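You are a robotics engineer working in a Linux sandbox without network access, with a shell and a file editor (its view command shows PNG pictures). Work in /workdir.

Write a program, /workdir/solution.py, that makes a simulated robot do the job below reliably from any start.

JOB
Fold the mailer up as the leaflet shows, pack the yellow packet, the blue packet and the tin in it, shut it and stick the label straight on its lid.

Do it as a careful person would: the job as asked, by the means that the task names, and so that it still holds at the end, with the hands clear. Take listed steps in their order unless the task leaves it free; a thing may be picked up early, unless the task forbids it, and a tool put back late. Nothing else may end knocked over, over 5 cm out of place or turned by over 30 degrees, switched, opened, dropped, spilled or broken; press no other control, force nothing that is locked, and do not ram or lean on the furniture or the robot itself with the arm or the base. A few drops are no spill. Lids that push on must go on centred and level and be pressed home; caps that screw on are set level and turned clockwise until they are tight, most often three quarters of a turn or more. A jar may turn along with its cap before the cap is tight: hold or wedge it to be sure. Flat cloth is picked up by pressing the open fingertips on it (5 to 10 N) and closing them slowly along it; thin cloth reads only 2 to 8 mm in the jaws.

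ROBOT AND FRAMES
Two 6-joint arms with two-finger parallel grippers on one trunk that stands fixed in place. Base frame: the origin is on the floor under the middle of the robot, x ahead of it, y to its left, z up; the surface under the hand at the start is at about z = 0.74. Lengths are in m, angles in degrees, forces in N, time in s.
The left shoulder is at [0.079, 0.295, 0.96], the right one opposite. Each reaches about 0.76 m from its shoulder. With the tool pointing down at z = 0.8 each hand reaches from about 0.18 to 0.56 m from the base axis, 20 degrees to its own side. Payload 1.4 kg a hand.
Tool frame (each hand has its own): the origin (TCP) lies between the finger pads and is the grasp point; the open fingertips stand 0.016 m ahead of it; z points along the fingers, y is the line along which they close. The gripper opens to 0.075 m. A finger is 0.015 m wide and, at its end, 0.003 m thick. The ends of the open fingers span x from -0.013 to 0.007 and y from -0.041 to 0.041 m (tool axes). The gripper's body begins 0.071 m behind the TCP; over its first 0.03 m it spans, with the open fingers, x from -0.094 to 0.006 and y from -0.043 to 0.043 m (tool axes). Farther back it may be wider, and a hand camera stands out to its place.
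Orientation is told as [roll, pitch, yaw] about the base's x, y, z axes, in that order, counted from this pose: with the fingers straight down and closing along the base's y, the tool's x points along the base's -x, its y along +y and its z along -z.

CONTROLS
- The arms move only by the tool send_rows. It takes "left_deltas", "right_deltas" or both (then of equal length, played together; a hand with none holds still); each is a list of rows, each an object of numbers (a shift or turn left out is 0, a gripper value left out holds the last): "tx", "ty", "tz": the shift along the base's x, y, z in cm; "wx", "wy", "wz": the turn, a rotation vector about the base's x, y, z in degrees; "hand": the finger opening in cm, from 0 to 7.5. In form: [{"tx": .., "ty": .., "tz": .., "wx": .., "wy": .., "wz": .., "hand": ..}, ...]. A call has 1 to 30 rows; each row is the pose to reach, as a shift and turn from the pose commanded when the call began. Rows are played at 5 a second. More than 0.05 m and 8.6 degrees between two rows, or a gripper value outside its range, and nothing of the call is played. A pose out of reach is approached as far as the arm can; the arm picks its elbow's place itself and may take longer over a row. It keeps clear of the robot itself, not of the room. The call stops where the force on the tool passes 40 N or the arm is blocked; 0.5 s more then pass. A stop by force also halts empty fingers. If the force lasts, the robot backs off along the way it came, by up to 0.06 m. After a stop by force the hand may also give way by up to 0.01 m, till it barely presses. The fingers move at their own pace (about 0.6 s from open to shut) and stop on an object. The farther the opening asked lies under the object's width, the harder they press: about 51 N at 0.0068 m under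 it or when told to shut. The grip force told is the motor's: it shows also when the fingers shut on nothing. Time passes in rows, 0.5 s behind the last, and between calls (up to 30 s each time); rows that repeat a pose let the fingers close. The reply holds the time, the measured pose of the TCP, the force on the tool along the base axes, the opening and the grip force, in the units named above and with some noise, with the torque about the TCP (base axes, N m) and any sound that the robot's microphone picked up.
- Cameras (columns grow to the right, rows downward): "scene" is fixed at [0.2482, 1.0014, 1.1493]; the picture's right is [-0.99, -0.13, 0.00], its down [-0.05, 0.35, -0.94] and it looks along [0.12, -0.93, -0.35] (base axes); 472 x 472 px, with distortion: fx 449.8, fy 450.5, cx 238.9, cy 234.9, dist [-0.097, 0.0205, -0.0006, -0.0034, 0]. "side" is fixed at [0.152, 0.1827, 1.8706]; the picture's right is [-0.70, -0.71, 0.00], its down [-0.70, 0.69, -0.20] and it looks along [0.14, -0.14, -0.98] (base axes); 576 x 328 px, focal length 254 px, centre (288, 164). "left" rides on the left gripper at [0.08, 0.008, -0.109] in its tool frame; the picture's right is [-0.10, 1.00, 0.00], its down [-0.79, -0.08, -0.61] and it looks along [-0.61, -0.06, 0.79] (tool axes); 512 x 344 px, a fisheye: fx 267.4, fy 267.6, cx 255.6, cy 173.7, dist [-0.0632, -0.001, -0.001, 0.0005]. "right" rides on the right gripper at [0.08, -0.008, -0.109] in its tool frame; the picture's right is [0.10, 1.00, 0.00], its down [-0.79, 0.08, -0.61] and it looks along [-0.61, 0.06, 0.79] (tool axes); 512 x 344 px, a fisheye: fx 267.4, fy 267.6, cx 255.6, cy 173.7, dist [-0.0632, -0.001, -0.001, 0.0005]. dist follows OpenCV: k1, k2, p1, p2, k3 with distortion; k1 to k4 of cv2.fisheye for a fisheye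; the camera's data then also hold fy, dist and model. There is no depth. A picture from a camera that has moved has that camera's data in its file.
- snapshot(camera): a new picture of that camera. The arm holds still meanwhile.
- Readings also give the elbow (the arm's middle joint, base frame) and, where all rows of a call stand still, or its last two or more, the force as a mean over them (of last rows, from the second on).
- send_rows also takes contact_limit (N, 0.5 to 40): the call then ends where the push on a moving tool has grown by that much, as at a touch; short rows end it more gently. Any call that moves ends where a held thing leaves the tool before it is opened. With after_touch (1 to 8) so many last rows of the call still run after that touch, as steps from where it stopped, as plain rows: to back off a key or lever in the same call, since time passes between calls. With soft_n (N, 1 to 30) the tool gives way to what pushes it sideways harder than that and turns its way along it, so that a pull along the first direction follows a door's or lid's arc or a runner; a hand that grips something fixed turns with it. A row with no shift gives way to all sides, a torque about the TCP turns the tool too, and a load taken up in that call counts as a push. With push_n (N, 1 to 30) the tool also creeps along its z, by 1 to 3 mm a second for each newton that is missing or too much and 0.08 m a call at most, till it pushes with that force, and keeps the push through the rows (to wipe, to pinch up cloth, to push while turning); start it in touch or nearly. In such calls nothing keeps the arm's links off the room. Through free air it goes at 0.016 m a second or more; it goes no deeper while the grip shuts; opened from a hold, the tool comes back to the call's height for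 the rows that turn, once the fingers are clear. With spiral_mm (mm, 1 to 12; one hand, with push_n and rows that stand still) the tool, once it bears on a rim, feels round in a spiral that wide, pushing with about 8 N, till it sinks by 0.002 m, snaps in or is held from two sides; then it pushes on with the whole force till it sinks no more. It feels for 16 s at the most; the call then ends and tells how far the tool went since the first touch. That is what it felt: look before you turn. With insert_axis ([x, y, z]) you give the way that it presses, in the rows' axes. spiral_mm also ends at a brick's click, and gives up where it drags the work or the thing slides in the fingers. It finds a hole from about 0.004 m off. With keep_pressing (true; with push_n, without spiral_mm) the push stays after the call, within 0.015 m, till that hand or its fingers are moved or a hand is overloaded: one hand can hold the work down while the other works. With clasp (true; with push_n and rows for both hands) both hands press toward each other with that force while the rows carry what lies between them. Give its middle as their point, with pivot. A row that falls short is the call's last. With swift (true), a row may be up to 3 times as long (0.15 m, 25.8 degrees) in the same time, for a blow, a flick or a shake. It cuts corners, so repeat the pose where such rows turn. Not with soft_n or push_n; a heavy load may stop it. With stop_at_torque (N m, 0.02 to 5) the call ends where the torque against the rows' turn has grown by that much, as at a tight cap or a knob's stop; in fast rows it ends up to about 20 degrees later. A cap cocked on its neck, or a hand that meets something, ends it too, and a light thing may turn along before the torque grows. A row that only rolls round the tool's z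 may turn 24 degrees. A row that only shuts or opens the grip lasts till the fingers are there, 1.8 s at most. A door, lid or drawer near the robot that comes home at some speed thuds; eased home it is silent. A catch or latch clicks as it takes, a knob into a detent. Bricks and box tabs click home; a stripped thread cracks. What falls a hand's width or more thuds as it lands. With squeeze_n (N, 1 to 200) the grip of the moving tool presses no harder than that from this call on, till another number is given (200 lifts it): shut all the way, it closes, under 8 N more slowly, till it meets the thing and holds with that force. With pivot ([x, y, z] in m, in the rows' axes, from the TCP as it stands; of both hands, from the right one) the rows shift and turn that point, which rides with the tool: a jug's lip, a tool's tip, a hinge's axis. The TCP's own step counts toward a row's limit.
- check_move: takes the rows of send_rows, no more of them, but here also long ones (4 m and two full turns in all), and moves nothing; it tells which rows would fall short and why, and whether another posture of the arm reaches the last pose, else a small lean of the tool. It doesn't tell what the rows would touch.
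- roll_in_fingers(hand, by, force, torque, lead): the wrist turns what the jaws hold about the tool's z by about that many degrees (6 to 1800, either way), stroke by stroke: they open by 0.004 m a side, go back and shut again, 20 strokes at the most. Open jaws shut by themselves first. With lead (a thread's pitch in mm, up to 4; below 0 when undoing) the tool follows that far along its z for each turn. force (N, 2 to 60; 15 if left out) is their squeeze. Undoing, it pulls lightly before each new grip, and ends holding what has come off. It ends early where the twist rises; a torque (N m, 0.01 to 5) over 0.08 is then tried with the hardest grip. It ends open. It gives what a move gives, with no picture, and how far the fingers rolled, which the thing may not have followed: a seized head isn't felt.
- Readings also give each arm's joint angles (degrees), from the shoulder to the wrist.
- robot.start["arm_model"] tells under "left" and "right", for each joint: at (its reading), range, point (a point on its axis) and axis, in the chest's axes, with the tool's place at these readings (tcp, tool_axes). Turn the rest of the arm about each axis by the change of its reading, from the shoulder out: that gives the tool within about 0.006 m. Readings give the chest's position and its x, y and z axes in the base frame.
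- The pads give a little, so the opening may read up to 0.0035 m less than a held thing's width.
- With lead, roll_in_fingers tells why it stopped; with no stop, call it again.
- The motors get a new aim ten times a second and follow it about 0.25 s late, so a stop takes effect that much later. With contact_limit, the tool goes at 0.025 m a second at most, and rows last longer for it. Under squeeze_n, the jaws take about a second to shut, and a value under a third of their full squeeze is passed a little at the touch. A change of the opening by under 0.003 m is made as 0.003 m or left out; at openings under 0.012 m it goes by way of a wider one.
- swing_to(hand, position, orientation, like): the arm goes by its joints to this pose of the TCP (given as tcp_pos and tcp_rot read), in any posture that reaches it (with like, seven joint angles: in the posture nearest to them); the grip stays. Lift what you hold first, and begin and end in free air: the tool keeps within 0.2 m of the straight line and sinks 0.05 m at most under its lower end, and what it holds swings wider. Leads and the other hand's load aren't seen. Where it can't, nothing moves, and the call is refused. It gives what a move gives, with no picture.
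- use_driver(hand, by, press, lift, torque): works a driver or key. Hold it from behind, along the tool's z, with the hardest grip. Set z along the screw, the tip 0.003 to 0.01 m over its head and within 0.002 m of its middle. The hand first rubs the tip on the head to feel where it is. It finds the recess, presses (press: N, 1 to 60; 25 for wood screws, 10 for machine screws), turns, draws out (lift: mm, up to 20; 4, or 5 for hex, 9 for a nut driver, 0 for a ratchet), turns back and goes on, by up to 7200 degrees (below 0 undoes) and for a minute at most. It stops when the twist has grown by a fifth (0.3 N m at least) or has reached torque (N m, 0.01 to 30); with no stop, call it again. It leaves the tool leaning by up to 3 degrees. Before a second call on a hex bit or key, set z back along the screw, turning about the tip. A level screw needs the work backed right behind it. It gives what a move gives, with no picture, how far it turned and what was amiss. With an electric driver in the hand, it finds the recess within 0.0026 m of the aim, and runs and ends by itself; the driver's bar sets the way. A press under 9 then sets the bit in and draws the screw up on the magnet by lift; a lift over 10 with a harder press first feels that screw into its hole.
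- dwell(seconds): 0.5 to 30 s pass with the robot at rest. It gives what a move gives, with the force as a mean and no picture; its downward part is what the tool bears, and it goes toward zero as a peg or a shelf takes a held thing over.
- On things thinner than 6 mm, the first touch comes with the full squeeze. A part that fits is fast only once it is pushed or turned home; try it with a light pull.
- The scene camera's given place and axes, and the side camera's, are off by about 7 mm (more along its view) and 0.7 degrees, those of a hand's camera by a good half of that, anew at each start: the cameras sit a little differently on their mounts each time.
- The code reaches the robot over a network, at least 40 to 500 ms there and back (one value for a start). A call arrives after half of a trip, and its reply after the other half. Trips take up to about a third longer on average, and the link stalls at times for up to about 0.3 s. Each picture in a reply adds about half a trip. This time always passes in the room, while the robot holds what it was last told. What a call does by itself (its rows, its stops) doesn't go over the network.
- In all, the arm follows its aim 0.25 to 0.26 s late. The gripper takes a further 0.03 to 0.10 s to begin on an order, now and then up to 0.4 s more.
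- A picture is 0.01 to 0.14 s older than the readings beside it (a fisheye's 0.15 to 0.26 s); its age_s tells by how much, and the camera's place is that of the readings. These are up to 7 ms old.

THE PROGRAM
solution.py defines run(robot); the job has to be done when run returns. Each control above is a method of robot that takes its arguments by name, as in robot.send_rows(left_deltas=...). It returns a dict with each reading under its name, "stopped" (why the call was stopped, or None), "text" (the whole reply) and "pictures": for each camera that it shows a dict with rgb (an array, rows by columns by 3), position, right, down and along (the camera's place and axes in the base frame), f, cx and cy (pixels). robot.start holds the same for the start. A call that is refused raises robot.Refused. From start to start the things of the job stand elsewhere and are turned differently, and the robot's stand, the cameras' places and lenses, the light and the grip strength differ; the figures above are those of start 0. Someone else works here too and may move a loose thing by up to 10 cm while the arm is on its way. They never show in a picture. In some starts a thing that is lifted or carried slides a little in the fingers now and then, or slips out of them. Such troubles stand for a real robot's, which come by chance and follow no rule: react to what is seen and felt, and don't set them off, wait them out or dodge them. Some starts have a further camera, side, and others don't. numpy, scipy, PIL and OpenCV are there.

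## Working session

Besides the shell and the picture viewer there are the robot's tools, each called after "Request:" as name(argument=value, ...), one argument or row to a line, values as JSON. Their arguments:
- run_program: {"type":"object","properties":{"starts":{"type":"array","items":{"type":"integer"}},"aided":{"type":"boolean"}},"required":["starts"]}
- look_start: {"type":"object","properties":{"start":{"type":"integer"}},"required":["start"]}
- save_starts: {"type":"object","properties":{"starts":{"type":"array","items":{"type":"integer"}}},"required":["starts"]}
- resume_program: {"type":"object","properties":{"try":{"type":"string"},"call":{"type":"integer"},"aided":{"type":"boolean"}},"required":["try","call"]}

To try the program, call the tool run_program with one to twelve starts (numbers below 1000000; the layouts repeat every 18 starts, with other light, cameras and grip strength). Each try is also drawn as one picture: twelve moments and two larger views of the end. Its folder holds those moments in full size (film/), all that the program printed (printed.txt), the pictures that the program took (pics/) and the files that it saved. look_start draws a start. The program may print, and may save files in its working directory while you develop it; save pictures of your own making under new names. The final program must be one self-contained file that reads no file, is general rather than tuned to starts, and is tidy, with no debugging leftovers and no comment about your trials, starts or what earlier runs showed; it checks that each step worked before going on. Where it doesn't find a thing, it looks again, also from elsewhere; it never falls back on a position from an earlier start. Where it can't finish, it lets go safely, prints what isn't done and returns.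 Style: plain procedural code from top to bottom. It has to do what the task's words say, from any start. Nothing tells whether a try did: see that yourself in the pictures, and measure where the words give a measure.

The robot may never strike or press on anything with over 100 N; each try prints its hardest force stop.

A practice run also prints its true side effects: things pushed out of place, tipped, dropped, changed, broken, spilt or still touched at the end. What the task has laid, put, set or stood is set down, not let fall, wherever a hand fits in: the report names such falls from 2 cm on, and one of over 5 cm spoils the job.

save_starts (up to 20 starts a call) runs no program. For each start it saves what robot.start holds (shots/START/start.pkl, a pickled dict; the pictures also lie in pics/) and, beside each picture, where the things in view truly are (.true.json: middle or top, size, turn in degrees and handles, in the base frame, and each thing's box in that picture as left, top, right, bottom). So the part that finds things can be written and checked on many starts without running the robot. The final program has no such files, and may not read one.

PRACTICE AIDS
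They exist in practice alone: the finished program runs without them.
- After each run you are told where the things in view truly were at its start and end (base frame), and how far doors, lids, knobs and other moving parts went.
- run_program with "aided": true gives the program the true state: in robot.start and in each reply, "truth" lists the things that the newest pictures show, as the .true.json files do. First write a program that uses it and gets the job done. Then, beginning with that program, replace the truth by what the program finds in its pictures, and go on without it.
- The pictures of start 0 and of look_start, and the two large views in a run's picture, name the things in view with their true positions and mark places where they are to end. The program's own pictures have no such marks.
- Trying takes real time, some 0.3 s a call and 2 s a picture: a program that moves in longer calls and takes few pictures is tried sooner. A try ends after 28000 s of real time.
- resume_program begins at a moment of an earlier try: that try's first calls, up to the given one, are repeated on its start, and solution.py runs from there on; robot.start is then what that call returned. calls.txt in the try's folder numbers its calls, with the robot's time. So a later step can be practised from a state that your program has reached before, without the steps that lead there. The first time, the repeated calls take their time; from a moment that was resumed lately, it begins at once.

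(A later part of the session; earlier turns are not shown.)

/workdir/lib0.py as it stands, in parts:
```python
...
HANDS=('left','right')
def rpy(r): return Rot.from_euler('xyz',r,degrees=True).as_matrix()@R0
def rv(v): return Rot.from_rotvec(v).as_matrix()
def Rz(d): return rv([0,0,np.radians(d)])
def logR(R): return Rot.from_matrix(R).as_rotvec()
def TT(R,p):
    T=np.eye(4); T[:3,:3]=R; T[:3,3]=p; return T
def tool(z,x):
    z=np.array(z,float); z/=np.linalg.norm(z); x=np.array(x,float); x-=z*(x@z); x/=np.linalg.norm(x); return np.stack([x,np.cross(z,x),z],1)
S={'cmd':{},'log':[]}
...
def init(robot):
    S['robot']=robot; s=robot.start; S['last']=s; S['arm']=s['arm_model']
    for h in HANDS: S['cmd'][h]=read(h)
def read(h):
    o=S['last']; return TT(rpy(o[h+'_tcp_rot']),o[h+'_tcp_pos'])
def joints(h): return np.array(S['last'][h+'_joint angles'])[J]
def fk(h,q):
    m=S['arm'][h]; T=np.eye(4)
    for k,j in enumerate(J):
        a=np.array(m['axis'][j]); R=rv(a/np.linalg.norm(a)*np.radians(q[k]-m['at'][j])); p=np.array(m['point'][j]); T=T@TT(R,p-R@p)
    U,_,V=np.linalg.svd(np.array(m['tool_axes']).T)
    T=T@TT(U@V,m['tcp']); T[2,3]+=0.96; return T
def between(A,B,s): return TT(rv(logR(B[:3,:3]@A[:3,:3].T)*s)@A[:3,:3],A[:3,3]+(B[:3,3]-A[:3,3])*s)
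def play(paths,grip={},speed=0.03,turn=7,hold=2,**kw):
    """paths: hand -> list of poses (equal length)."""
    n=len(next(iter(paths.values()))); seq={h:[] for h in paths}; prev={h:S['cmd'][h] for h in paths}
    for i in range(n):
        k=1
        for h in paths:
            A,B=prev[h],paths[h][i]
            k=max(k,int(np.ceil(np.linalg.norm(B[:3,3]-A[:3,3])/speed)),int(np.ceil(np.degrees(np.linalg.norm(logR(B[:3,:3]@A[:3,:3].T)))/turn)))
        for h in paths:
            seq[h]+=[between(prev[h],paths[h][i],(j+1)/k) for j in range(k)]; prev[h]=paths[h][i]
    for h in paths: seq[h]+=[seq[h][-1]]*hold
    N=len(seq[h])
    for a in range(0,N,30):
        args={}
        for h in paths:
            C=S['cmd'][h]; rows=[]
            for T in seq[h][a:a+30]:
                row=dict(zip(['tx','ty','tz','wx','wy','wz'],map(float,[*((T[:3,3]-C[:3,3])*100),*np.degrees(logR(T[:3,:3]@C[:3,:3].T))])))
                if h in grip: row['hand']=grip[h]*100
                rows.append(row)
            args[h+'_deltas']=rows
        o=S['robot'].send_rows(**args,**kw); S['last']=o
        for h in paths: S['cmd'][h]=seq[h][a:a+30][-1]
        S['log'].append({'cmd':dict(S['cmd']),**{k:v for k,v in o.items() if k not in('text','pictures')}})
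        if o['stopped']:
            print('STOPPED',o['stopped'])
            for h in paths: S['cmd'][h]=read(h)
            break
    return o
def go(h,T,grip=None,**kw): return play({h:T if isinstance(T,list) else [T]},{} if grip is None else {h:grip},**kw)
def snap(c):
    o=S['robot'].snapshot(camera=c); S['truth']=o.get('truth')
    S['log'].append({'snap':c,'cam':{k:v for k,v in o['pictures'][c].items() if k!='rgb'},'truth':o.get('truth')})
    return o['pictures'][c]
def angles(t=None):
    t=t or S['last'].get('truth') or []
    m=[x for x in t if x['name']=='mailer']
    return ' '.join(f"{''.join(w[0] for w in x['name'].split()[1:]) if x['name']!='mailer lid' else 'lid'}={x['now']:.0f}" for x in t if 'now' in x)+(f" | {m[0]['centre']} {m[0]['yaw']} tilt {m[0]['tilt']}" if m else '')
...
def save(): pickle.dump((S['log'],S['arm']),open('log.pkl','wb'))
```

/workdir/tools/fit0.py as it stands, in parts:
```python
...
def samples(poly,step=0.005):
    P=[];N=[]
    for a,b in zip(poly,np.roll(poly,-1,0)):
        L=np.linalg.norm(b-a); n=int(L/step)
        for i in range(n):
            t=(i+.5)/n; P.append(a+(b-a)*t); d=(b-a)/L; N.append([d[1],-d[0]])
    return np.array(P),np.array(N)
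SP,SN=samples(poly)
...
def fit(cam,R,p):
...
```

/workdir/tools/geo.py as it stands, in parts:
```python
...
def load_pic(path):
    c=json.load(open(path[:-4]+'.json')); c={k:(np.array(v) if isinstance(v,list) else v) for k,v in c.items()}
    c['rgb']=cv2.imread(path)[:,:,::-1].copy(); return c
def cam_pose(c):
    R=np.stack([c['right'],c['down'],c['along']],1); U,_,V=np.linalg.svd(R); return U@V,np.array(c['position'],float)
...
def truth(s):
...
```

```bash
cd /workdir; python3 - <<'E'
s=open('lib0.py').read()
a=s.index('def fk(h,q):'); b=s.index('def between')
s=s[:a]+'''SIDE={'left':-1,'right':1}
QLIM=np.radians([[-148,173],[-88,118],[2,175],[-88,88],[2,178],[-118,118]])
BEND=np.radians(-13.76)
def frames(h,q):
    sg=SIDE[h]; az=sg*q[0]; e=np.array([np.cos(az),np.sin(az),0]); k=np.array([0,0,1.]); n=np.cross(k,e)
    d=lambda t:np.sin(t)*e+np.cos(t)*k
    p1=np.array([0.06,-0.3*sg,0.96]); p2=p1+0.02*e; p3=p2+0.264*d(q[1]); p4=p3+0.2522*d(q[1]+q[2]+BEND); f=q[1]+q[2]+q[3]; u=d(f); W=p4+0.074*u
    a=d(f-np.pi/2); R=rv(-sg*a*(q[4]-np.pi/2))@np.stack([-a,n,u],1)@rv([0,0,sg*q[5]])
    return np.array([p1,p2,p3,p4,W,W]),np.array([sg*k,n,n,n,-sg*a,sg*R[:,2]]),TT(R,W+R@[0.044,0,0.1663])
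def fk(h,q): return frames(h,q)[2]
def ik(h,T):
    sg=SIDE[h]; R=T[:3,:3]; W=T[:3,3]-R@[0.044,0,0.1663]-[0.06,-0.3*sg,0.96]; az=np.arctan2(W[1],W[0])
    e=np.array([np.cos(az),np.sin(az),0]); k=np.array([0,0,1.]); n=np.cross(k,e); z=R[:,2]
    f=np.arctan2(z@e,z@k)%(2*np.pi); u=np.sin(f)*e+np.cos(f)*k; a=-np.cos(f)*e+np.sin(f)*k
    t=np.arctan2(z@n,z@u); q6=np.pi/2-sg*t
    Rb=rv(a*t)@np.stack([-a,n,u],1); q7=sg*np.arctan2(R[:,0]@Rb[:,1],R[:,0]@Rb[:,0])
    P=W-0.074*u; r=P@e-0.02; D=np.hypot(r,P[2]); c=(D*D-0.264**2-0.2522**2)/(2*0.264*0.2522)
    g=np.arccos(np.clip(c,-1,1)); q2=np.arctan2(r,P[2])-np.arctan2(0.2522*np.sin(g),0.264+0.2522*np.cos(g)); q4=g-BEND
    q=np.array([sg*az,q2,q4,f-q2-q4,q6,q7])
    return q,np.degrees(min((q-QLIM[:,0]).min(),(QLIM[:,1]-q).min(),g-0.3 if c<1 else 0.7-c))
'''+s[b:]
s=s.replace("return np.array(S['last'][h+'_joint angles'])[J]","return np.radians(S['last'][h+'_joint angles'])[J]")
s=s.replace("""        if o['stopped']:""","""        short=[k for k in o if 'out of reach' in k]
        for k in short: print('SHORT',k[:5],o[k]); S['cmd'][k.split()[0]]=read(k.split()[0])
        if short: break
        if o['stopped']:""")
open('lib0.py','w').write(s)
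E
python3 - <<'E'
import pickle
from lib0 import *
L,_=pickle.load(open('runs/003_start3/log.pkl','rb'))
for e in L:
    if 'cmd' in e:
        S['last']=e
        for h in HANDS[1:]:
            q,m=ik(h,read(h)); print(np.round(np.degrees(q-joints(h)),2),round(m),np.round(np.degrees(ik(h,e['cmd'][h])[0]-joints(h)),2),abs(fk(h,q)-read(h)).max().round(5))
q,m=ik('left',read('left')); print(np.round(np.degrees(q-joints('left')),2),m)
E
cat > exp.py <<'E'
def run(robot):
    init(robot)
    m=[x for x in robot.start['truth'] if x['name']=='mailer'][0]; c=np.array(m['centre'])
    rng=np.random.default_rng(0)
    park={'left':TT(rpy([0,0,0]),[0.3,0.45,0.95]),'right':TT(rpy([0,0,0]),[0.3,-0.45,0.97])}
    play({h:[park[h]] for h in HANDS})
    for h in HANDS:
        n=0
        while n<22:
            T=TT(Rz(rng.uniform(-70,110)*SIDE[h])@rpy([rng.uniform(-30,30),rng.uniform(-35,35),0]),c+[rng.uniform(-.1,.12),rng.uniform(-.15,.15),rng.uniform(0.06,0.2)])
            cam=T[:3,3]+T[:3,:3]@[0.08,0,-0.109]; d=T[:3,:3]@[-0.35,0,0.93]; hit=cam+d*(0.74-cam[2])/d[2]
            if np.linalg.norm(hit-c-Rz(m['yaw'])@[0,0.05,0])>0.09: continue
            if min(ik(h,between(S['cmd'][h],T,s))[1] for s in np.linspace(0,1,10))<6: continue
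            n+=1
            go(h,T,0.075 if n>1 else 0.0,hold=3); snap(h)
        go(h,[TT(rpy([0,0,0]),S['cmd'][h][:3,3]*[1,1,0]+[0,0,0.92]),park[h]])
    save()
E
cat lib0.py exp.py > solution.py
```

```text
[-0.02  0.06  0.02 -0.05 -0.02 -0.01] 16 [ 0.02  0.11 -0.05  0.02  0.06  0.02] 0.0
[ 0.06  0.02 -0.08  0.04 -0.02 -0.04] 10 [ 0.    0.1   0.29 -0.08  0.   -0.2 ] 0.0
[ 0.01  0.03 -0.09  0.06  0.05  0.01] 9 [-0.1  -0.    0.39 -0.18  0.   -0.2 ] 0.0
[ 0.01  0.03 -0.18  0.14  0.02  0.01] 18 [ 0.16  0.75 -1.21  0.76  0.3   0.26] 0.0
[ 0.01  0.06 -0.12  0.11  0.01 -0.09] 18 [ 0.16  0.55 -1.01  0.76  0.2   0.06] 0.0
[-0.02 -0.08  0.12 -0.04 -0.02 -0.02] 15 [  4.2   -5.04   9.66  -4.42   0.1  -42.9 ] 0.0
[ 0.02  0.02 -0.05  0.02  0.    0.02] 15 [  4.2   -5.04   9.46  -4.42   0.   -42.8 ] 0.0
[ 0.04 -0.03  0.08 -0.13 -0.03 -0.06] 18 [  3.89   2.73  -5.82   2.79   0.   -42.11] 0.0
[ 0.   -0.1   0.04  0.    0.09  0.1 ] 1 [ -0.08   6.87 -12.63   5.25   0.1  -40.78] 0.0
[-0.   -0.06  0.12 -0.09 -0.04 -0.  ] 0 [ -0.08   7.17 -13.03   5.55   0.1  -41.38] 0.0
[-0.01 -0.    0.06 -0.12  0.07  0.03] 36 [  2.57  -5.04   7.05  -4.23   1.79 -38.15] 0.0
[-0.03  0.06 -0.04  0.05  0.02 -0.09] 32 [  1.03  -0.86  -5.26   5.06   0.66 -39.57] 0.0
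[ 0.06 -0.07  0.03  0.02  0.    0.03] 43.27652065941941
```

Request:
run_program(
  starts=[0,8],
  aided=true,
)

```text
start 0: the program ran to its end; ended at 151 s after 91 calls; force stops 0; side effects: none; picture: runs/004_start0/film.png
truly, at the start (base frame, m): mailer middle [0.37, -0.064, 0.741], turned -26.0 degrees; packet middle [0.37, 0.46, 0.748], turned -127.0 degrees; mailer inside top [0.372, -0.061, 0.743], turned -26.0 degrees; packet middle [0.317, 0.224, 0.748], turned 11.0 degrees; tin middle [0.525, 0.387, 0.748], turned 108.0 degrees; label middle [0.346, -0.384, 0.815], turned -119.0 degrees; mailer front wall middle [0.331, -0.145, 0.741], turned to 0.0 degrees (shut 90.0, open 0.0); mailer left front ear middle [0.231, -0.095, 0.741], turned to -0.0 degrees (shut 90.0, open 0.0); mailer left outer wall middle [0.256, -0.008, 0.741], turned to -0.0 degrees (shut 90.0, open 0.0); mailer right front ear middle [0.431, -0.194, 0.741], turned to -0.0 degrees (shut 90.0, open 0.0); mailer back wall middle [0.41, 0.017, 0.741], turned to -0.0 degrees (shut 90.0, open 0.0); mailer left lid wing middle [0.354, 0.143, 0.741], turned to 0.0 degrees (shut 90.0, open 0.0); mailer right outer wall middle [0.485, -0.121, 0.741], turned to -0.0 degrees (shut 90.0, open 0.0); mailer left wall top middle [0.22, 0.009, 0.741], turned to -0.0 degrees (shut 90.0, open 0.0); mailer left back ear middle [0.31, 0.065, 0.741], turned to 0.0 degrees (shut 90.0, open 0.0); mailer right back ear middle [0.51, -0.034, 0.741], turned to 0.0 degrees (shut 90.0, open 0.0)
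truly, at the end (base frame, m): mailer middle [0.37, -0.064, 0.741], turned -26.0 degrees; packet middle [0.37, 0.46, 0.748], turned -127.0 degrees; mailer inside top [0.372, -0.061, 0.743], turned -26.0 degrees; packet middle [0.317, 0.224, 0.748], turned 11.0 degrees; tin middle [0.525, 0.387, 0.748], turned 108.0 degrees; label middle [0.346, -0.384, 0.815], turned -119.0 degrees; label feeder middle [0.379, -0.402, 0.777], turned -119.0 degrees; mailer right front ear middle [0.431, -0.194, 0.741], turned to -0.0 degrees (shut 90.0, open 0.0); mailer left lid wing middle [0.354, 0.143, 0.741], turned to 0.0 degrees (shut 90.0, open 0.0); mailer front wall middle [0.331, -0.145, 0.741], turned to 0.0 degrees (shut 90.0, open 0.0); mailer tuck flap middle [0.487, 0.173, 0.741], turned to -0.0 degrees (shut 90.0, open 0.0); mailer left front ear middle [0.231, -0.095, 0.741], turned to -0.0 degrees (shut 90.0, open 0.0); mailer lid middle [0.45, 0.097, 0.741], turned to -0.0 degrees (shut 90.0, open 0.0); mailer left back ear middle [0.31, 0.065, 0.741], turned to 0.0 degrees (shut 90.0, open 0.0); mailer right outer wall middle [0.485, -0.121, 0.741], turned to -0.0 degrees (shut 90.0, open 0.0); mailer right wall top middle [0.521, -0.138, 0.741], turned to 0.0 degrees (shut 90.0, open 0.0)
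truly, parts that move: mailer front wall turns from 90 (shut) to 0 (open) degrees: 0 at the start, 0 to 0 on the way, 0 at the end; mailer left front ear turns from 90 (shut) to 0 (open) degrees: -0 at the start, -0 to -0 on the way, -0 at the end; mailer left outer wall turns from 90 (shut) to 0 (open) degrees: -0 at the start, -0 to -0 on the way, -0 at the end; mailer right front ear turns from 90 (shut) to 0 (open) degrees: -0 at the start, -0 to -0 on the way, -0 at the end; mailer back wall turns from 90 (shut) to 0 (open) degrees: -0 at the start, -0 to -0 on the way, -0 at the end; mailer left lid wing turns from 90 (shut) to 0 (open) degrees: 0 at the start, 0 to 0 on the way, 0 at the end; mailer right outer wall turns from 90 (shut) to 0 (open) degrees: -0 at the start, -0 to -0 on the way, -0 at the end; mailer left wall top turns from 90 (shut) to 0 (open) degrees: -0 at the start, -0 to -0 on the way, -0 at the end

start 8: the program ran to its end; ended at 107 s after 91 calls; force stops 0; side effects: none; picture: runs/004_start8/film.png
truly, at the start (base frame, m): mailer middle [0.429, 0.017, 0.741], turned -66.0 degrees; packet middle [0.655, 0.414, 0.748], turned -53.0 degrees; mailer inside top [0.433, 0.019, 0.743], turned -66.0 degrees; packet middle [0.39, 0.353, 0.748], turned 107.0 degrees; tin middle [0.636, 0.297, 0.748], turned -7.0 degrees; label middle [0.315, -0.349, 0.815], turned -78.0 degrees; mailer front wall middle [0.347, -0.019, 0.741], turned to -0.0 degrees (shut 90.0, open 0.0); mailer right front ear middle [0.392, -0.121, 0.741], turned to -0.0 degrees (shut 90.0, open 0.0); mailer right outer wall middle [0.48, -0.1, 0.741], turned to -0.0 degrees (shut 90.0, open 0.0); mailer left front ear middle [0.303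, 0.083, 0.741], turned to -0.0 degrees (shut 90.0, open 0.0); mailer right wall top middle [0.496, -0.136, 0.741], turned to 0.0 degrees (shut 90.0, open 0.0); mailer right inner wall middle [0.512, -0.172, 0.741], turned to 0.0 degrees (shut 90.0, open 0.0); mailer left outer wall middle [0.378, 0.134, 0.741], turned to -0.0 degrees (shut 90.0, open 0.0); mailer back wall middle [0.512, 0.053, 0.741], turned to -0.0 degrees (shut 90.0, open 0.0); label feeder middle [0.352, -0.341, 0.777], turned -78.0 degrees; mailer right back ear middle [0.555, -0.049, 0.741], turned to 0.0 degrees (shut 90.0, open 0.0)
truly, at the end (base frame, m): mailer middle [0.429, 0.017, 0.741], turned -66.0 degrees; packet middle [0.655, 0.414, 0.748], turned -53.0 degrees; mailer inside top [0.433, 0.019, 0.743], turned -66.0 degrees; packet middle [0.39, 0.353, 0.748], turned 107.0 degrees; tin middle [0.636, 0.297, 0.748], turned -7.0 degrees; label middle [0.315, -0.349, 0.815], turned -78.0 degrees; mailer right outer wall middle [0.48, -0.1, 0.741], turned to -0.0 degrees (shut 90.0, open 0.0); mailer right wall top middle [0.496, -0.136, 0.741], turned to 0.0 degrees (shut 90.0, open 0.0); mailer back wall middle [0.512, 0.053, 0.741], turned to -0.0 degrees (shut 90.0, open 0.0); mailer right back ear middle [0.555, -0.049, 0.741], turned to 0.0 degrees (shut 90.0, open 0.0); mailer right front ear middle [0.392, -0.121, 0.741], turned to -0.0 degrees (shut 90.0, open 0.0); mailer right inner wall middle [0.512, -0.172, 0.741], turned to 0.0 degrees (shut 90.0, open 0.0); mailer front wall middle [0.347, -0.019, 0.741], turned to -0.0 degrees (shut 90.0, open 0.0); mailer left back ear middle [0.466, 0.155, 0.741], turned to 0.0 degrees (shut 90.0, open 0.0); mailer lid middle [0.594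, 0.089, 0.741], turned to -0.0 degrees (shut 90.0, open 0.0); mailer left outer wall middle [0.378, 0.134, 0.741], turned to -0.0 degrees (shut 90.0, open 0.0)
truly, parts that move: mailer front wall turns from 90 (shut) to 0 (open) degrees: -0 at the start, -0 to -0 on the way, -0 at the end; mailer right front ear turns from 90 (shut) to 0 (open) degrees: -0 at the start, -0 to -0 on the way, -0 at the end; mailer right outer wall turns from 90 (shut) to 0 (open) degrees: -0 at the start, -0 to -0 on the way, -0 at the end; mailer left front ear turns from 90 (shut) to 0 (open) degrees: -0 at the start, -0 to -0 on the way, -0 at the end; mailer right wall top turns from 90 (shut) to 0 (open) degrees: 0 at the start, 0 to 0 on the way, 0 at the end; mailer right inner wall turns from 90 (shut) to 0 (open) degrees: 0 at the start, 0 to 0 on the way, 0 at the end; mailer left outer wall turns from 90 (shut) to 0 (open) degrees: -0 at the start, -0 to -0 on the way, -0 at the end; mailer back wall turns from 90 (shut) to 0 (open) degrees: -0 at the start, -0 to -0 on the way, -0 at the end
SHORT left  row 7 (row 7: joint 4 at its end (1 is at the shoulder); short by 0.003 m and 4.0 degrees)
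SHORT right row 17 (row 17: the arm would meet the other arm; short by 0.022 m and 2.0 degrees)
SHORT right row 1 (row 1: the arm would meet the other arm; short by 0.016 m and 6.0 degrees)
SHORT right row 2 (row 2: the arm would meet the other arm; short by 0.003 m and 1.0 degrees)
SHORT right row 1 (row 1: the arm would meet the other arm; short by 0.013 m and 5.0 degrees)
SHORT right row 1 (row 1: the arm would meet the other arm; short by 0.015 m and 6.0 degrees)
SHORT right row 1 (row 1: the arm would meet the other arm; short by 0.01 m and 7.0 degrees)
SHORT right row 8 (row 8: the arm would meet the other arm; short by 0.013 m and 8.0 degrees)
SHORT right row 3 (row 3: the arm would meet the other arm; short by 0.011 m and 5.0 degrees)
SHORT right row 1 (row 1: the arm would meet the other arm; short by 0.017 m and 4.0 degrees)
SHORT right row 1 (row 1: the arm would meet the other arm; short by 0.002 m and 6.0 degrees)
SHORT right row 1 (row 1: the arm would meet the other arm; short by 0.004 m and 6.0 degrees)
SHORT right row 1 (row 1: the arm would meet the other arm; short by 0.015 m and 7.0 degrees)
SHORT right row 1 (row 1: the arm would meet the other arm; short by 0.019 m and 6.0 degrees)
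SHORT right row 1 (row 1: the arm would meet the other arm; short by 0.001 m and 4.0 degrees)
SHORT right row 1 (row 1: the arm would meet the other arm; short by 0.004 m and 7.0 degrees)
SHORT right row 1 (row 1: the arm would meet the other arm; short by 0.008 m and 7.0 degrees)
SHORT right row 1 (row 1: the arm would meet the other arm; short by 0.013 m and 7.0 degrees)
SHORT right row 7 (row 7: the arm would meet the other arm; short by 0.008 m and 8.0 degrees)
```

```bash
cd /workdir; cat > tools/fit1.py <<'E'
import sys; sys.path.insert(0,'/workdir/tools'); sys.path.insert(0,'/workdir')
from geo import *
from lib0 import *
import fit0
half=[(10,-126),(87.3,-126),(87.3,-124),(113,-123),(137.5,-108),(137.5,-55.5),(164,-55.5),(164,-52),(170.5,-51),(241.5,-48),(241.5,-37),(244,-36),(244,-19),(241.5,-18),(241.5,18),(244,19),(244,36),(241.5,37),(241.5,48),(170.5,51),(164,52),(164,55.5),(137.5,55.5),(137.5,108),(113,123),(87.3,124),(82,128),(95,133),(110,141),(125,153),(138,166),(143.5,175),(143.5,202),(80,224),(79.3,231),(75,232),(75,278),(72,287),(65,294.5),(55,297.5)]
poly=np.array(half+[(-x,y) for x,y in half[::-1]],float)/1000
fit0.SP,fit0.SN=fit0.samples(poly,0.004)
k=(abs(fit0.SP[:,0])>0.011)|(fit0.SP[:,1]>0); fit0.SP=fit0.SP[k]; fit0.SN=fit0.SN[k]
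def data(run,s):
    L,_=pickle.load(open(f'runs/{run}/log.pkl','rb')); fs=sorted(f for f in glob.glob(f'runs/{run}/pics/*.png') if '000_' not in f)
    m=truth(s)['mailer']; M=TT(Rz(m['yaw']),[*m['centre'][:2],0.7415]); out=[]; i=0; prev=None; last=None
    for e in L:
        if 'cmd' in e: prev=last; last=e; continue
        cam=load_pic(fs[i]); i+=1; h=e['snap']; C=np.linalg.inv(M)@TT(*cam_pose(cam))
        o=fit0.fit(cam,C[:3,:3],C[:3,3])
        if o is None or o[2]<150 or o[3]>0.5: print('bad',fs[i-1],o and o[2:]); continue
        S['last']=last
        out.append(dict(h=h,T=read(h),cmd=last['cmd'][h],prev=prev['cmd'][h],given=TT(*cam_pose(cam)),fit=TT(o[0],o[1]),n=o[2],e=o[3],F=last[h+'_mean force'] if h+'_mean force' in last else None))
    return M,out
if __name__=='__main__':
    for run,s in [('004_start0',0),('004_start8',8)]:
        pickle.dump(data(run,s),open(f'tmp/cal{s}.pkl','wb'))
E
python3 tools/fit1.py; cat > tmp/an.py <<'E'
import sys; sys.path.insert(0,'/workdir')
from lib0 import *
def dT(x): return TT(rv(x[:3]),x[3:6])
def grav(h,q):
    P,A,T=frames(h,q); pts=[((P[1]+P[2])/2,1.3,2),((P[2]+P[3])/2,1.0,3),(P[3],0.45,4),(P[4],0.4,5),(P[4]+T[:3,2]*0.07,0.7,6)]
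    return np.array([sum(np.cross(p-P[j],[0,0,-9.8*m])@A[j] for p,m,l in pts if l>j) for j in range(6)])
for s in (0,8):
    M,D=pickle.load(open(f'tmp/cal{s}.pkl','rb'))
    for d in D:
        h=d['h']; d['q']=ik(h,d['T'])[0]; d['mount']=np.linalg.inv(d['T'])@d['given']; d['g']=grav(h,d['q'])
        d['dir']=np.sign(ik(h,d['cmd'])[0]-ik(h,between(d['prev'],d['cmd'],0.9))[0])
    for h in HANDS:
        E=[d for d in D if d['h']==h]; print(s,h,len(E),'mount sd',np.std([d['mount'][:3,3] for d in E],0)*1000,'px',np.median([d['e'] for d in E]))
        for name,use in [('off',[]),('off+flex',['g']),('off+dir',['d']),('off+sgn',['s']),('all',['g','d']),('sin',['sin']),('sin+g',['sin','g'])]:
            def res(x):
                r=[]
                for d in E:
                    dq=x[:6].copy()
                    if 'g' in use: dq+=x[15:21]*d['g']
                    if 'd' in use: dq+=x[21:27]*d['dir']
                    if 's' in use: dq+=x[21:27]*np.sign(d['g'])
                    if 'sin' in use: dq+=x[21:27]*(d['q']-np.radians([20,45,70,60,90,0]))
                    C=fk(h,d['q']+dq)@d['mount']@dT(x[6:12]); Ct=M@TT(rv([0,0,x[12]]),[x[13],x[14],0])@d['fit']
                    r+=[*(logR(C[:3,:3]@Ct[:3,:3].T)*150),*((C-Ct)@[0,0,0.15,1])[:3]*1000]
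                return np.r_[r,x[:6]*10,x[6:9]*100,x[9:12]*200,x[12]*200,x[13:15]*3000,x[15:]*20]
            o=least_squares(res,np.zeros(27),loss='soft_l1'); r=res(o.x)[:6*len(E)].reshape(-1,6)
            print('  %-9s'%name,np.round(np.sqrt((r**2).mean(0)),1),'dq',np.round(np.degrees(o.x[:6]),1),'cam',np.round(np.degrees(o.x[6:9]),1),np.round(o.x[9:12]*1000,1),'g',np.round(np.degrees(o.x[15:21]),2) if 'g' in use else '',np.round(np.degrees(o.x[21:]),2) if set(use)-{'g'} else '')
        lag=np.array([np.degrees(ik(h,d['cmd'])[0]-d['q']) for d in E]); dr=np.array([d['dir'] for d in E]); ok=abs(lag).max(1)<3
        print('  lag*dir mean',np.round((lag*dr)[ok].mean(0),2),'sd',np.round((lag*dr)[ok].std(0),2),'mean',np.round(lag[ok].mean(0),2))
E
python3 tmp/an.py
```

```text
bad runs/004_start0/pics/081_right.png (np.int64(115), np.float64(0.6865264700147394))
0 left 22 mount sd [0.2399 0.2762 0.1758] px 0.22100452249538696
  off       [0.4 0.4 0.4 1.  1.  1. ] dq [-0.3  0.1  0.4  0.6  0.4 -1.1] cam [ 0.1 -0.   0. ] [-1.3  0.9  0.8] g  
  off+flex  [0.4 0.4 0.4 0.8 0.9 1. ] dq [-0.3  0.3 -0.7  0.7  0.4 -1.2] cam [ 0.1 -0.   0. ] [-1.   0.4  1.5] g [-0.   -0.01  0.13  0.88 -0.16  0.  ] 
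  off+dir   [0.4 0.4 0.3 0.7 1.  1. ] dq [-0.3  0.4  0.2  0.6  0.4 -1.2] cam [ 0.1 -0.   0. ] [-1.3  1.2  0. ] g  [-0.13 -0.05 -0.02 -0.03 -0.02 -0.  ]
  off+sgn   [0.4 0.4 0.4 0.8 0.9 1. ] dq [-0.3  0.1  0.1  0.5  0.4 -1.2] cam [ 0.1 -0.   0. ] [-1.3  0.6  1.2] g  [-0.    0.03  0.03  0.31 -0.03  0.  ]
  all       [0.4 0.4 0.3 0.6 0.9 0.9] dq [-0.3  0.7 -0.9  0.7  0.4 -1.2] cam [ 0. -0.  0.] [-1.   0.9  0.4] g [-0.   -0.03  0.16  0.7  -0.19  0.  ] [-0.14 -0.01  0.02  0.02 -0.04  0.  ]
  sin       [0.4 0.3 0.5 0.8 0.8 1. ] dq [-0.   0.5 -0.1  0.6  0.5 -1.2] cam [ 0.  -0.1 -0. ] [-1.2  1.7 -0.2] g  [-0.8  -0.47 -0.19 -0.45 -0.06  0.06]
  sin+g     [0.4 0.3 0.5 0.7 0.8 0.9] dq [-0.1 -0.3 -1.7  0.8  0.4 -1.2] cam [-0.  -0.1  0. ] [-1.2  1.2  0.6] g [-0.    0.08  0.27  0.03 -0.03 -0.  ] [-0.7  -0.49  0.35 -0.3  -0.16  0.05]
  lag*dir mean [0.1  0.35 0.26 0.26 0.31 0.22] sd [0.1  0.23 0.23 0.19 0.13 0.11] mean [-0.05  0.02 -0.07  0.06  0.06  0.05]
0 right 21 mount sd [0.5792 0.3213 0.2617] px 0.23044608058446292
  off       [0.6 0.4 0.4 1.  1.  0.9] dq [-2.   0.4  0.5  3.4  2.3 -4.7] cam [-0.2 -0.3 -0.5] [ 5.5 -5.   2.6] g  
  off+flex  [0.6 0.6 0.4 0.8 1.3 0.8] dq [-1.6  2.  -1.9  3.7  2.3 -4.7] cam [-0.1 -0.3 -0.5] [ 5.2 -5.   3.2] g [-0.   -0.1   0.24  0.65 -0.87  0.  ] 
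  off+dir   [0.4 0.3 0.3 0.9 0.8 1. ] dq [-2.   0.5  0.1  3.7  2.2 -4.8] cam [-0.2 -0.3 -0.5] [ 5.2 -5.7  2.5] g  [-0.12 -0.04 -0.06 -0.2  -0.07 -0.  ]
  off+sgn   [0.4 0.3 0.4 0.9 1.  1.1] dq [-1.9  0.4 -0.1  3.8  2.3 -4.7] cam [-0.2 -0.2 -0.4] [ 5.4 -5.9  3.6] g  [-0.    0.11 -0.02  0.25  0.01  0.12]
  all       [0.5 0.6 0.3 0.7 1.1 0.7] dq [-1.6  2.2 -2.2  3.6  2.3 -4.8] cam [-0.1 -0.3 -0.5] [ 5.1 -5.   2.2] g [-0.   -0.11  0.28  0.69 -1.15  0.  ] [-0.15  0.03 -0.01  0.03 -0.11 -0.03]
  sin       [0.8 0.9 1.  1.  0.8 1. ] dq [-0.6  2.5 -2.7  4.   2.2 -4.5] cam [-0.2 -0.3 -0.6] [ 5.2 -3.2  0.7] g  [-1.9  -1.11  0.52  0.27  0.22 -0.13]
  sin+g     [0.9 1.2 1.1 0.8 0.9 0.9] dq [-0.4  3.4 -6.7  4.3  2.2 -4.5] cam [-0.2 -0.3 -0.5] [ 5.1 -3.2  0.6] g [ 0.   -0.06  0.69 -1.18 -0.68  0.  ] [-2.12 -0.65  0.77 -0.54 -0.06 -0.16]
  lag*dir mean [0.09 0.33 0.25 0.26 0.24 0.14] sd [0.09 0.13 0.24 0.19 0.13 0.14] mean [ 0.05  0.2  -0.25  0.17  0.03  0.03]
8 left 22 mount sd [0.2002 0.2456 0.1521] px 0.18553045141745683
  off       [0.5 0.5 0.3 1.3 0.9 0.8] dq [ 0.5 -0.8  1.9 -3.  -0.1  1.4] cam [0.3 0.1 0.1] [-0.9  2.7 -2.8] g  
  off+flex  [0.4 0.7 0.3 1.5 0.8 0.6] dq [ 0.2 -3.   2.4 -3.3 -0.2  1.3] cam [0.3 0.2 0.2] [-1.   2.4 -1.6] g [ 0.    0.14  0.13 -0.05  1.26  0.  ] 
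  off+dir   [0.4 0.5 0.2 1.1 0.6 0.7] dq [ 0.6 -0.6  1.7 -3.  -0.1  1.4] cam [0.2 0.1 0.1] [-0.9  2.9 -3.2] g  [-0.12 -0.04 -0.09 -0.   -0.06 -0.03]
  off+sgn   [0.5 0.5 0.3 1.3 0.9 0.8] dq [ 0.5 -0.6  1.5 -3.  -0.   1.4] cam [0.2 0.1 0.1] [-0.9  2.8 -2.9] g  [ 0.   -0.15  0.38 -0.04 -0.01 -0.02]
  all       [0.4 0.7 0.2 1.3 0.7 0.6] dq [ 0.3 -2.8  2.5 -3.3 -0.2  1.3] cam [0.3 0.2 0.2] [-1.   2.7 -2.2] g [-0.    0.13  0.09 -0.08  1.26 -0.  ] [-0.08 -0.08 -0.09  0.01 -0.01 -0.03]
  sin       [0.4 0.7 0.3 1.1 0.7 0.8] dq [ 0.2 -1.8  3.5 -3.5 -0.2  1.3] cam [0.3 0.2 0.1] [-1.   2.6 -1.7] g  [ 0.05  0.07 -0.92 -0.44 -0.54 -0.02]
  sin+g     [0.4 0.8 0.3 1.  0.7 0.8] dq [ 0.2 -1.2  3.7 -3.6 -0.2  1.3] cam [0.3 0.2 0.2] [-1.   2.6 -1.7] g [ 0.   -0.05 -0.04  0.6  -0.36  0.  ] [ 0.05  0.41 -0.86  0.06 -0.7  -0.02]
  lag*dir mean [0.12 0.31 0.06 0.14 0.26 0.15] sd [0.11 0.27 0.39 0.32 0.14 0.15] mean [ 0.03 -0.06  0.11 -0.05  0.07  0.03]
8 right 22 mount sd [0.2348 0.2122 0.1367] px 0.19920724537622816
  off       [0.7 0.4 0.7 1.3 1.1 0.9] dq [-0.5 -0.2 -0.6  2.7  1.4 -2.9] cam [-0.1 -0.7 -0.3] [-5.4 -3.6  6.6] g  
  off+flex  [0.6 0.5 0.7 1.3 1.1 0.6] dq [-0.4  2.6  0.8  2.4  1.7 -2.7] cam [-0.1 -0.6 -0.2] [-5.8 -2.1  4.1] g [-0.   -0.23 -0.31  0.21 -1.71  0.  ] 
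  off+dir   [0.7 0.4 0.7 1.3 1.  0.9] dq [-0.5 -0.2 -0.6  2.8  1.4 -2.9] cam [-0.1 -0.7 -0.3] [-5.4 -4.1  6.8] g  [ 0.03 -0.02 -0.   -0.02 -0.04  0.02]
  off+sgn   [0.7 0.4 0.6 1.3 1.1 0.9] dq [-0.5 -0.1 -0.5  2.2  1.4 -2.9] cam [-0.1 -0.7 -0.3] [-5.4 -3.4  6.5] g  [-0.   -0.03 -0.11  0.52 -0.03 -0.09]
  all       [0.6 0.5 0.6 1.3 1.  0.6] dq [-0.4  2.5  0.6  2.4  1.7 -2.7] cam [-0.1 -0.6 -0.2] [-5.8 -2.4  4.1] g [ 0.   -0.22 -0.3   0.22 -2.01  0.  ] [ 0.02 -0.01 -0.01 -0.01 -0.06  0.02]
  sin       [0.5 0.4 0.7 1.  1.2 0.8] dq [-0.1  0.7 -1.1  2.   1.4 -3. ] cam [-0.2 -0.7 -0.3] [-6.3 -1.   0.9] g  [-1.58 -2.53 -0.98 -0.71  0.37 -0.35]
  sin+g     [0.5 0.3 0.7 0.6 1.4 0.5] dq [-0.   6.6  5.   1.5  1.5 -2.9] cam [-0.2 -0.6 -0.2] [-5.8 -0.6 -0.4] g [-0.   -0.55 -1.1   0.25  0.03  0.  ] [-1.92 -0.27 -2.45 -1.27  0.32 -0.4 ]
  lag*dir mean [ 1.89 -1.98  1.25 -2.2  -2.83 -0.86] sd [0. 0. 0. 0. 0. 0.] mean [ 1.89 -1.98  1.25  2.2  -2.83 -0.86]
```

```bash
cd /workdir
cat > lib1.py <<'E'
DQ={}
LAG=np.radians([0.2,0.33,0.25,0.25,0.28,0.18])
def true(h): return fk(h,ik(h,read(h))[0]+DQ[h])
def init2():
    S['aim']={h:true(h) for h in HANDS}; S['dir']={h:np.zeros(6) for h in HANDS}
def mv(paths,grip={},speed=0.03,turn=7,hold=2,**kw):
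    n=max(len(p) for p in paths.values()); seq={h:[] for h in paths}; prev={h:S['aim'][h] for h in paths}
    for i in range(n):
        k=1
        for h in paths:
            A,B=prev[h],paths[h][min(i,len(paths[h])-1)]
            k=max(k,int(np.ceil(np.linalg.norm(B[:3,3]-A[:3,3])/speed-1e-6)),int(np.ceil(np.degrees(np.linalg.norm(logR(B[:3,:3]@A[:3,:3].T)))/turn-1e-6)))
        for h in paths:
            B=paths[h][min(i,len(paths[h])-1)]; seq[h]+=[between(prev[h],B,(j+1)/k) for j in range(k)]; prev[h]=B
    out={}
    for h in paths:
        q0=ik(h,S['aim'][h])[0]; out[h]=[]
        for T in seq[h]:
            q,m=ik(h,T)
            if m<0: print('IK',h,np.round(np.degrees(q)))
            S['dir'][h]=np.clip(S['dir'][h]+(q-q0)/(0.5*LAG),-1,1); q0=q
            out[h].append(fk(h,q-DQ[h]+LAG*S['dir'][h]))
        S['aim'][h]=seq[h][-1]
    o=play(out,grip,speed=0.049,turn=8.5,hold=hold,**kw)
    if o['stopped'] or any('out of reach' in k for k in o):
        for h in paths: S['aim'][h]=true(h)
    return o
def m1(h,T,grip=None,**kw): return mv({h:T if isinstance(T,list) else [T]},{} if grip is None else {h:grip},**kw)
def at(p,z,x,pt=(0,0,16)):
    """tool pose with tool point pt (mm) at mailer point p (mm); z,x in mailer axes"""
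    R=tool(z,x); return S['M']@TT(R,(np.array(p,float)-R@pt)/1000)
def sh(h,tag='',pt=(0,0,16)):
    o=S['last']; f=lambda T:(np.linalg.inv(S['M'])@T@[*(np.array(pt)/1000),1])[:3]*1000
    print(tag,h[0],'t=%.0f'%o['clock'],np.round(f(true(h)),1),'err',np.round(f(true(h))-f(S['aim'][h]),1),'F',np.round(np.array(o.get(h+'_mean force',o[h+'_ft_force']))@S['M'][:3,:3],1),'w%.1f'%(o[h+'_grip_width']*1000),angles())
def sd(a): return np.sin(np.radians(a))
def cd(a): return np.cos(np.radians(a))
def start8(robot):
    init(robot); DQ['left']=np.radians([0.5,-0.8,1.9,-3,-0.1,1.4]); DQ['right']=np.radians([-0.5,-0.2,-0.6,2.7,1.4,-2.9]); init2()
    S['M']=TT(Rz(-66),[0.429,0.017,0.74])
E
cat > exp.py <<'E'
def run(robot):
    start8(robot)
    D=[0,0,-1]
    m1('right',at([200,0,200],D,[0,-1,0]))
    m1('left',[at([-40,0,200],D,[0,-1,0]),at([-40,0,15],D,[0,-1,0])],0.0)
    for z in (6,3,0,-3,-6,-9): m1('left',at([-40,0,z],D,[0,-1,0]),speed=0.005); sh('left')
    pt=(0,-38,16)
    for tilt in (30,):
        Z=[-sd(tilt),0,-cd(tilt)]; X=[0,-1,0]
        P=lambda x,z:at([x,0,z],Z,X,pt)
        print(P(250,0)[:3,:3])
        m1('right',[P(255,100),P(255,10)],0.075); snap('right')
        for z in (4,1,-2): m1('right',P(255,z),speed=0.005); sh('right',pt=pt)
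        for x in (245,240,236,232,228): m1('right',P(x,-2),speed=0.003); sh('right',pt=pt)
        snap('right'); snap('scene')
        for x,z in ((229,2),(229,6),(229,12),(229,20),(227,30),(222,45)): m1('right',P(x,z),speed=0.003); sh('right',pt=pt)
        snap('right'); snap('scene')
        m1('right',P(270,45),speed=0.01); sh('right',pt=pt)
    save()
E
cat lib0.py lib1.py exp.py > solution.py; python3 -c "
from lib0 import *
print(tool([-.5,0,-.87],[0,-1,0]))"
```

```text
[[ 0.     -0.867  -0.4983]
 [-1.      0.      0.    ]
 [ 0.      0.4983 -0.867 ]]
```

Request:
run_program(
  starts=[8],
  aided=true,
)

```text
start 8: the program ran to its end; ended at 50 s after 30 calls; force stops 0; side effects: refill is still touched; picture: runs/005_start8/film.png
truly, at the start (base frame, m): mailer middle [0.429, 0.017, 0.741], turned -66.0 degrees; packet middle [0.655, 0.414, 0.748], turned -53.0 degrees; mailer inside top [0.433, 0.019, 0.743], turned -66.0 degrees; packet middle [0.39, 0.353, 0.748], turned 107.0 degrees; tin middle [0.636, 0.297, 0.748], turned -7.0 degrees; label middle [0.315, -0.349, 0.815], turned -78.0 degrees; mailer front wall middle [0.347, -0.019, 0.741], turned to -0.0 degrees (shut 90.0, open 0.0); mailer right front ear middle [0.392, -0.121, 0.741], turned to -0.0 degrees (shut 90.0, open 0.0); mailer right outer wall middle [0.48, -0.1, 0.741], turned to -0.0 degrees (shut 90.0, open 0.0); mailer left front ear middle [0.303, 0.083, 0.741], turned to -0.0 degrees (shut 90.0, open 0.0); mailer right wall top middle [0.496, -0.136, 0.741], turned to 0.0 degrees (shut 90.0, open 0.0); mailer right inner wall middle [0.512, -0.172, 0.741], turned to 0.0 degrees (shut 90.0, open 0.0); mailer left outer wall middle [0.378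, 0.134, 0.741], turned to -0.0 degrees (shut 90.0, open 0.0); mailer back wall middle [0.512, 0.053, 0.741], turned to -0.0 degrees (shut 90.0, open 0.0); label feeder middle [0.352, -0.341, 0.777], turned -78.0 degrees; mailer right back ear middle [0.555, -0.049, 0.741], turned to 0.0 degrees (shut 90.0, open 0.0)
truly, at the end (base frame, m): mailer middle [0.427, 0.019, 0.741], turned -67.0 degrees; packet middle [0.655, 0.414, 0.748], turned -53.0 degrees; mailer inside top [0.431, 0.02, 0.743], turned -67.0 degrees; packet middle [0.39, 0.353, 0.748], turned 107.0 degrees; tin middle [0.636, 0.297, 0.748], turned -7.0 degrees; label middle [0.315, -0.349, 0.815], turned -78.0 degrees; mailer right inner wall middle [0.507, -0.172, 0.744], turned to 1.0 degrees (shut 90.0, open 0.0); mailer right wall top middle [0.491, -0.136, 0.742], turned to 1.1 degrees (shut 90.0, open 0.0); mailer left outer wall middle [0.378, 0.136, 0.742], turned to 0.0 degrees (shut 90.0, open 0.0); mailer front wall middle [0.344, -0.016, 0.742], turned to 0.0 degrees (shut 90.0, open 0.0); mailer back wall middle [0.511, 0.054, 0.741], turned to 0.0 degrees (shut 90.0, open 0.0); mailer left front ear middle [0.302, 0.087, 0.742], turned to 0.0 degrees (shut 90.0, open 0.0); mailer left back ear middle [0.466, 0.156, 0.742], turned to 0.0 degrees (shut 90.0, open 0.0); mailer right outer wall middle [0.476, -0.099, 0.742], turned to 0.3 degrees (shut 90.0, open 0.0); mailer left wall top middle [0.362, 0.173, 0.742], turned to -0.0 degrees (shut 90.0, open 0.0); mailer right front ear middle [0.388, -0.118, 0.742], turned to 0.0 degrees (shut 90.0, open 0.0)
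truly, parts that move: mailer front wall turns from 90 (shut) to 0 (open) degrees: -0 at the start, -0 to 0.1 on the way, 0 at the end; mailer right front ear turns from 90 (shut) to 0 (open) degrees: -0 at the start, -0 to -0 on the way, 0 at the end; mailer right outer wall turns from 90 (shut) to 0 (open) degrees: -0 at the start, -0 to 0.3 on the way, 0.3 at the end; mailer left front ear turns from 90 (shut) to 0 (open) degrees: -0 at the start, -0 to -0 on the way, 0 at the end; mailer right wall top turns from 90 (shut) to 0 (open) degrees: 0 at the start, 0 to 1.1 on the way, 1.1 at the end; mailer right inner wall turns from 90 (shut) to 0 (open) degrees: 0 at the start, 0 to 1 on the way, 1 at the end; mailer left outer wall turns from 90 (shut) to 0 (open) degrees: -0 at the start, -0 to -0 on the way, 0 at the end; mailer back wall turns from 90 (shut) to 0 (open) degrees: -0 at the start, -0 to -0 on the way, 0 at the end
 lbe=0 lwt=-0 rbe=0 | [0.429, 0.017, 0.741] -66.0 tilt 0
IK right [  8.  87.  14.  88.  61. -19.]
IK right [  8.  87.  14.  88.  61. -18.]
 r t=38 [250.    2.2   6.7] err [22.   2.2  8.7] F [ 4.1 -0.7  6.6] w75.0 riw=-0 rwt=-0 low=0 row=0 fw=0 bw=0 lfe=0 lbe=0 lwt=-0 rbe=0 | [0.429, 0.017, 0.741] -66.0 tilt 0
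IK right [  8.  87.  14.  89.  61. -18.]
IK right [  8.  87.  14.  89.  61. -18.]
 r t=40 [250.5   2.3   7.3] err [21.5  2.3  5.3] F [ 3.1 -3.5  6.4] w75.0 riw=-0 rwt=-0 low=0 row=0 fw=0 bw=0 lfe=0 lbe=0 lwt=-0 rbe=0 | [0.429, 0.017, 0.741] -66.0 tilt 0
IK right [  8.  86.  14.  89.  61. -18.]
IK right [  8.  86.  14.  89.  61. -18.]
 r t=41 [250.4   1.9   7.6] err [21.4  1.9  1.6] F [ 3.4 -0.1  3.2] w75.0 riw=-0 rwt=-0 low=0 row=0 fw=0 bw=0 lfe=0 lbe=0 lwt=-0 rbe=0 | [0.429, 0.017, 0.741] -66.0 tilt 0
IK right [  8.  86.  14.  90.  61. -18.]
IK right [  8.  85.  14.  90.  61. -18.]
 r t=43 [247.1   1.5   7.8] err [18.1  1.5 -4.2] F [2.7 1.2 2. ] w75.0 riw=-0 rwt=-0 low=0 row=0 fw=0 bw=-0 lfe=0 lbe=0 lwt=-0 rbe=0 | [0.429, 0.017, 0.741] -66.0 tilt 0
IK right [  8.  85.  14.  90.  61. -18.]
IK right [  8.  85.  14.  91.  61. -18.]
IK right [  8.  85.  14.  91.  61. -18.]
 r t=44 [245.3 -12.3   8.2] err [ 16.3 -12.3 -11.8] F [3.4 2.1 0.3] w75.0 riw=-0 rwt=0 low=0 row=0 fw=0 bw=0 lfe=0 lbe=0 lwt=-0 rfe=-0 | [0.428, 0.017, 0.741] -67.0 tilt 0
IK right [  8.  84.  14.  91.  61. -18.]
IK right [  8.  84.  14.  91.  61. -18.]
IK right [  8.  84.  14.  92.  61. -18.]
IK right [  8.  83.  14.  92.  61. -18.]
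 r t=46 [226.2  -8.4  17.7] err [ -0.8  -8.4 -12.3] F [ 1.2 -1.6 -0.2] w75.0 riw=1 rwt=1 row=0 low=0 fw=0 bw=0 lfe=0 lbe=0 lwt=-0 rbe=0 | [0.427, 0.019, 0.741] -67.0 tilt 0
IK right [  8.  83.  14.  92.  61. -18.]
IK right [  8.  83.  14.  92.  61. -18.]
IK right [  8.  83.  14.  92.  61. -18.]
IK right [  8.  82.  14.  93.  61. -18.]
IK right [  8.  82.  14.  93.  61. -18.]
IK right [  9.  82.  14.  93.  61. -18.]
 r t=48 [219.3 -15.1  30.5] err [ -2.7 -15.1 -14.5] F [ 0.2  0.9 -1. ] w75.0 riw=1 rwt=1 row=0 low=0 fw=0 bw=0 lfe=0 lbe=0 lwt=-0 rfe=0 | [0.427, 0.019, 0.741] -67.0 tilt 0
IK right [  8.  82.  14.  94.  61. -19.]
IK right [  7.  82.  14.  94.  62. -20.]
IK right [  6.  82.  14.  95.  62. -21.]
IK right [  5.  82.  14.  95.  62. -22.]
IK right [  4.  82.  14.  95.  62. -23.]
 r t=50 [257.3 -41.   27.8] err [-12.7 -41.  -17.2] F [-0.3 -0.1 -0.6] w75.0 riw=1 rwt=1 low=0 fw=0 bw=0 lfe=0 lbe=0 row=0 lwt=-0 rfe=0 | [0.427, 0.019, 0.741] -67.0 tilt 0
```

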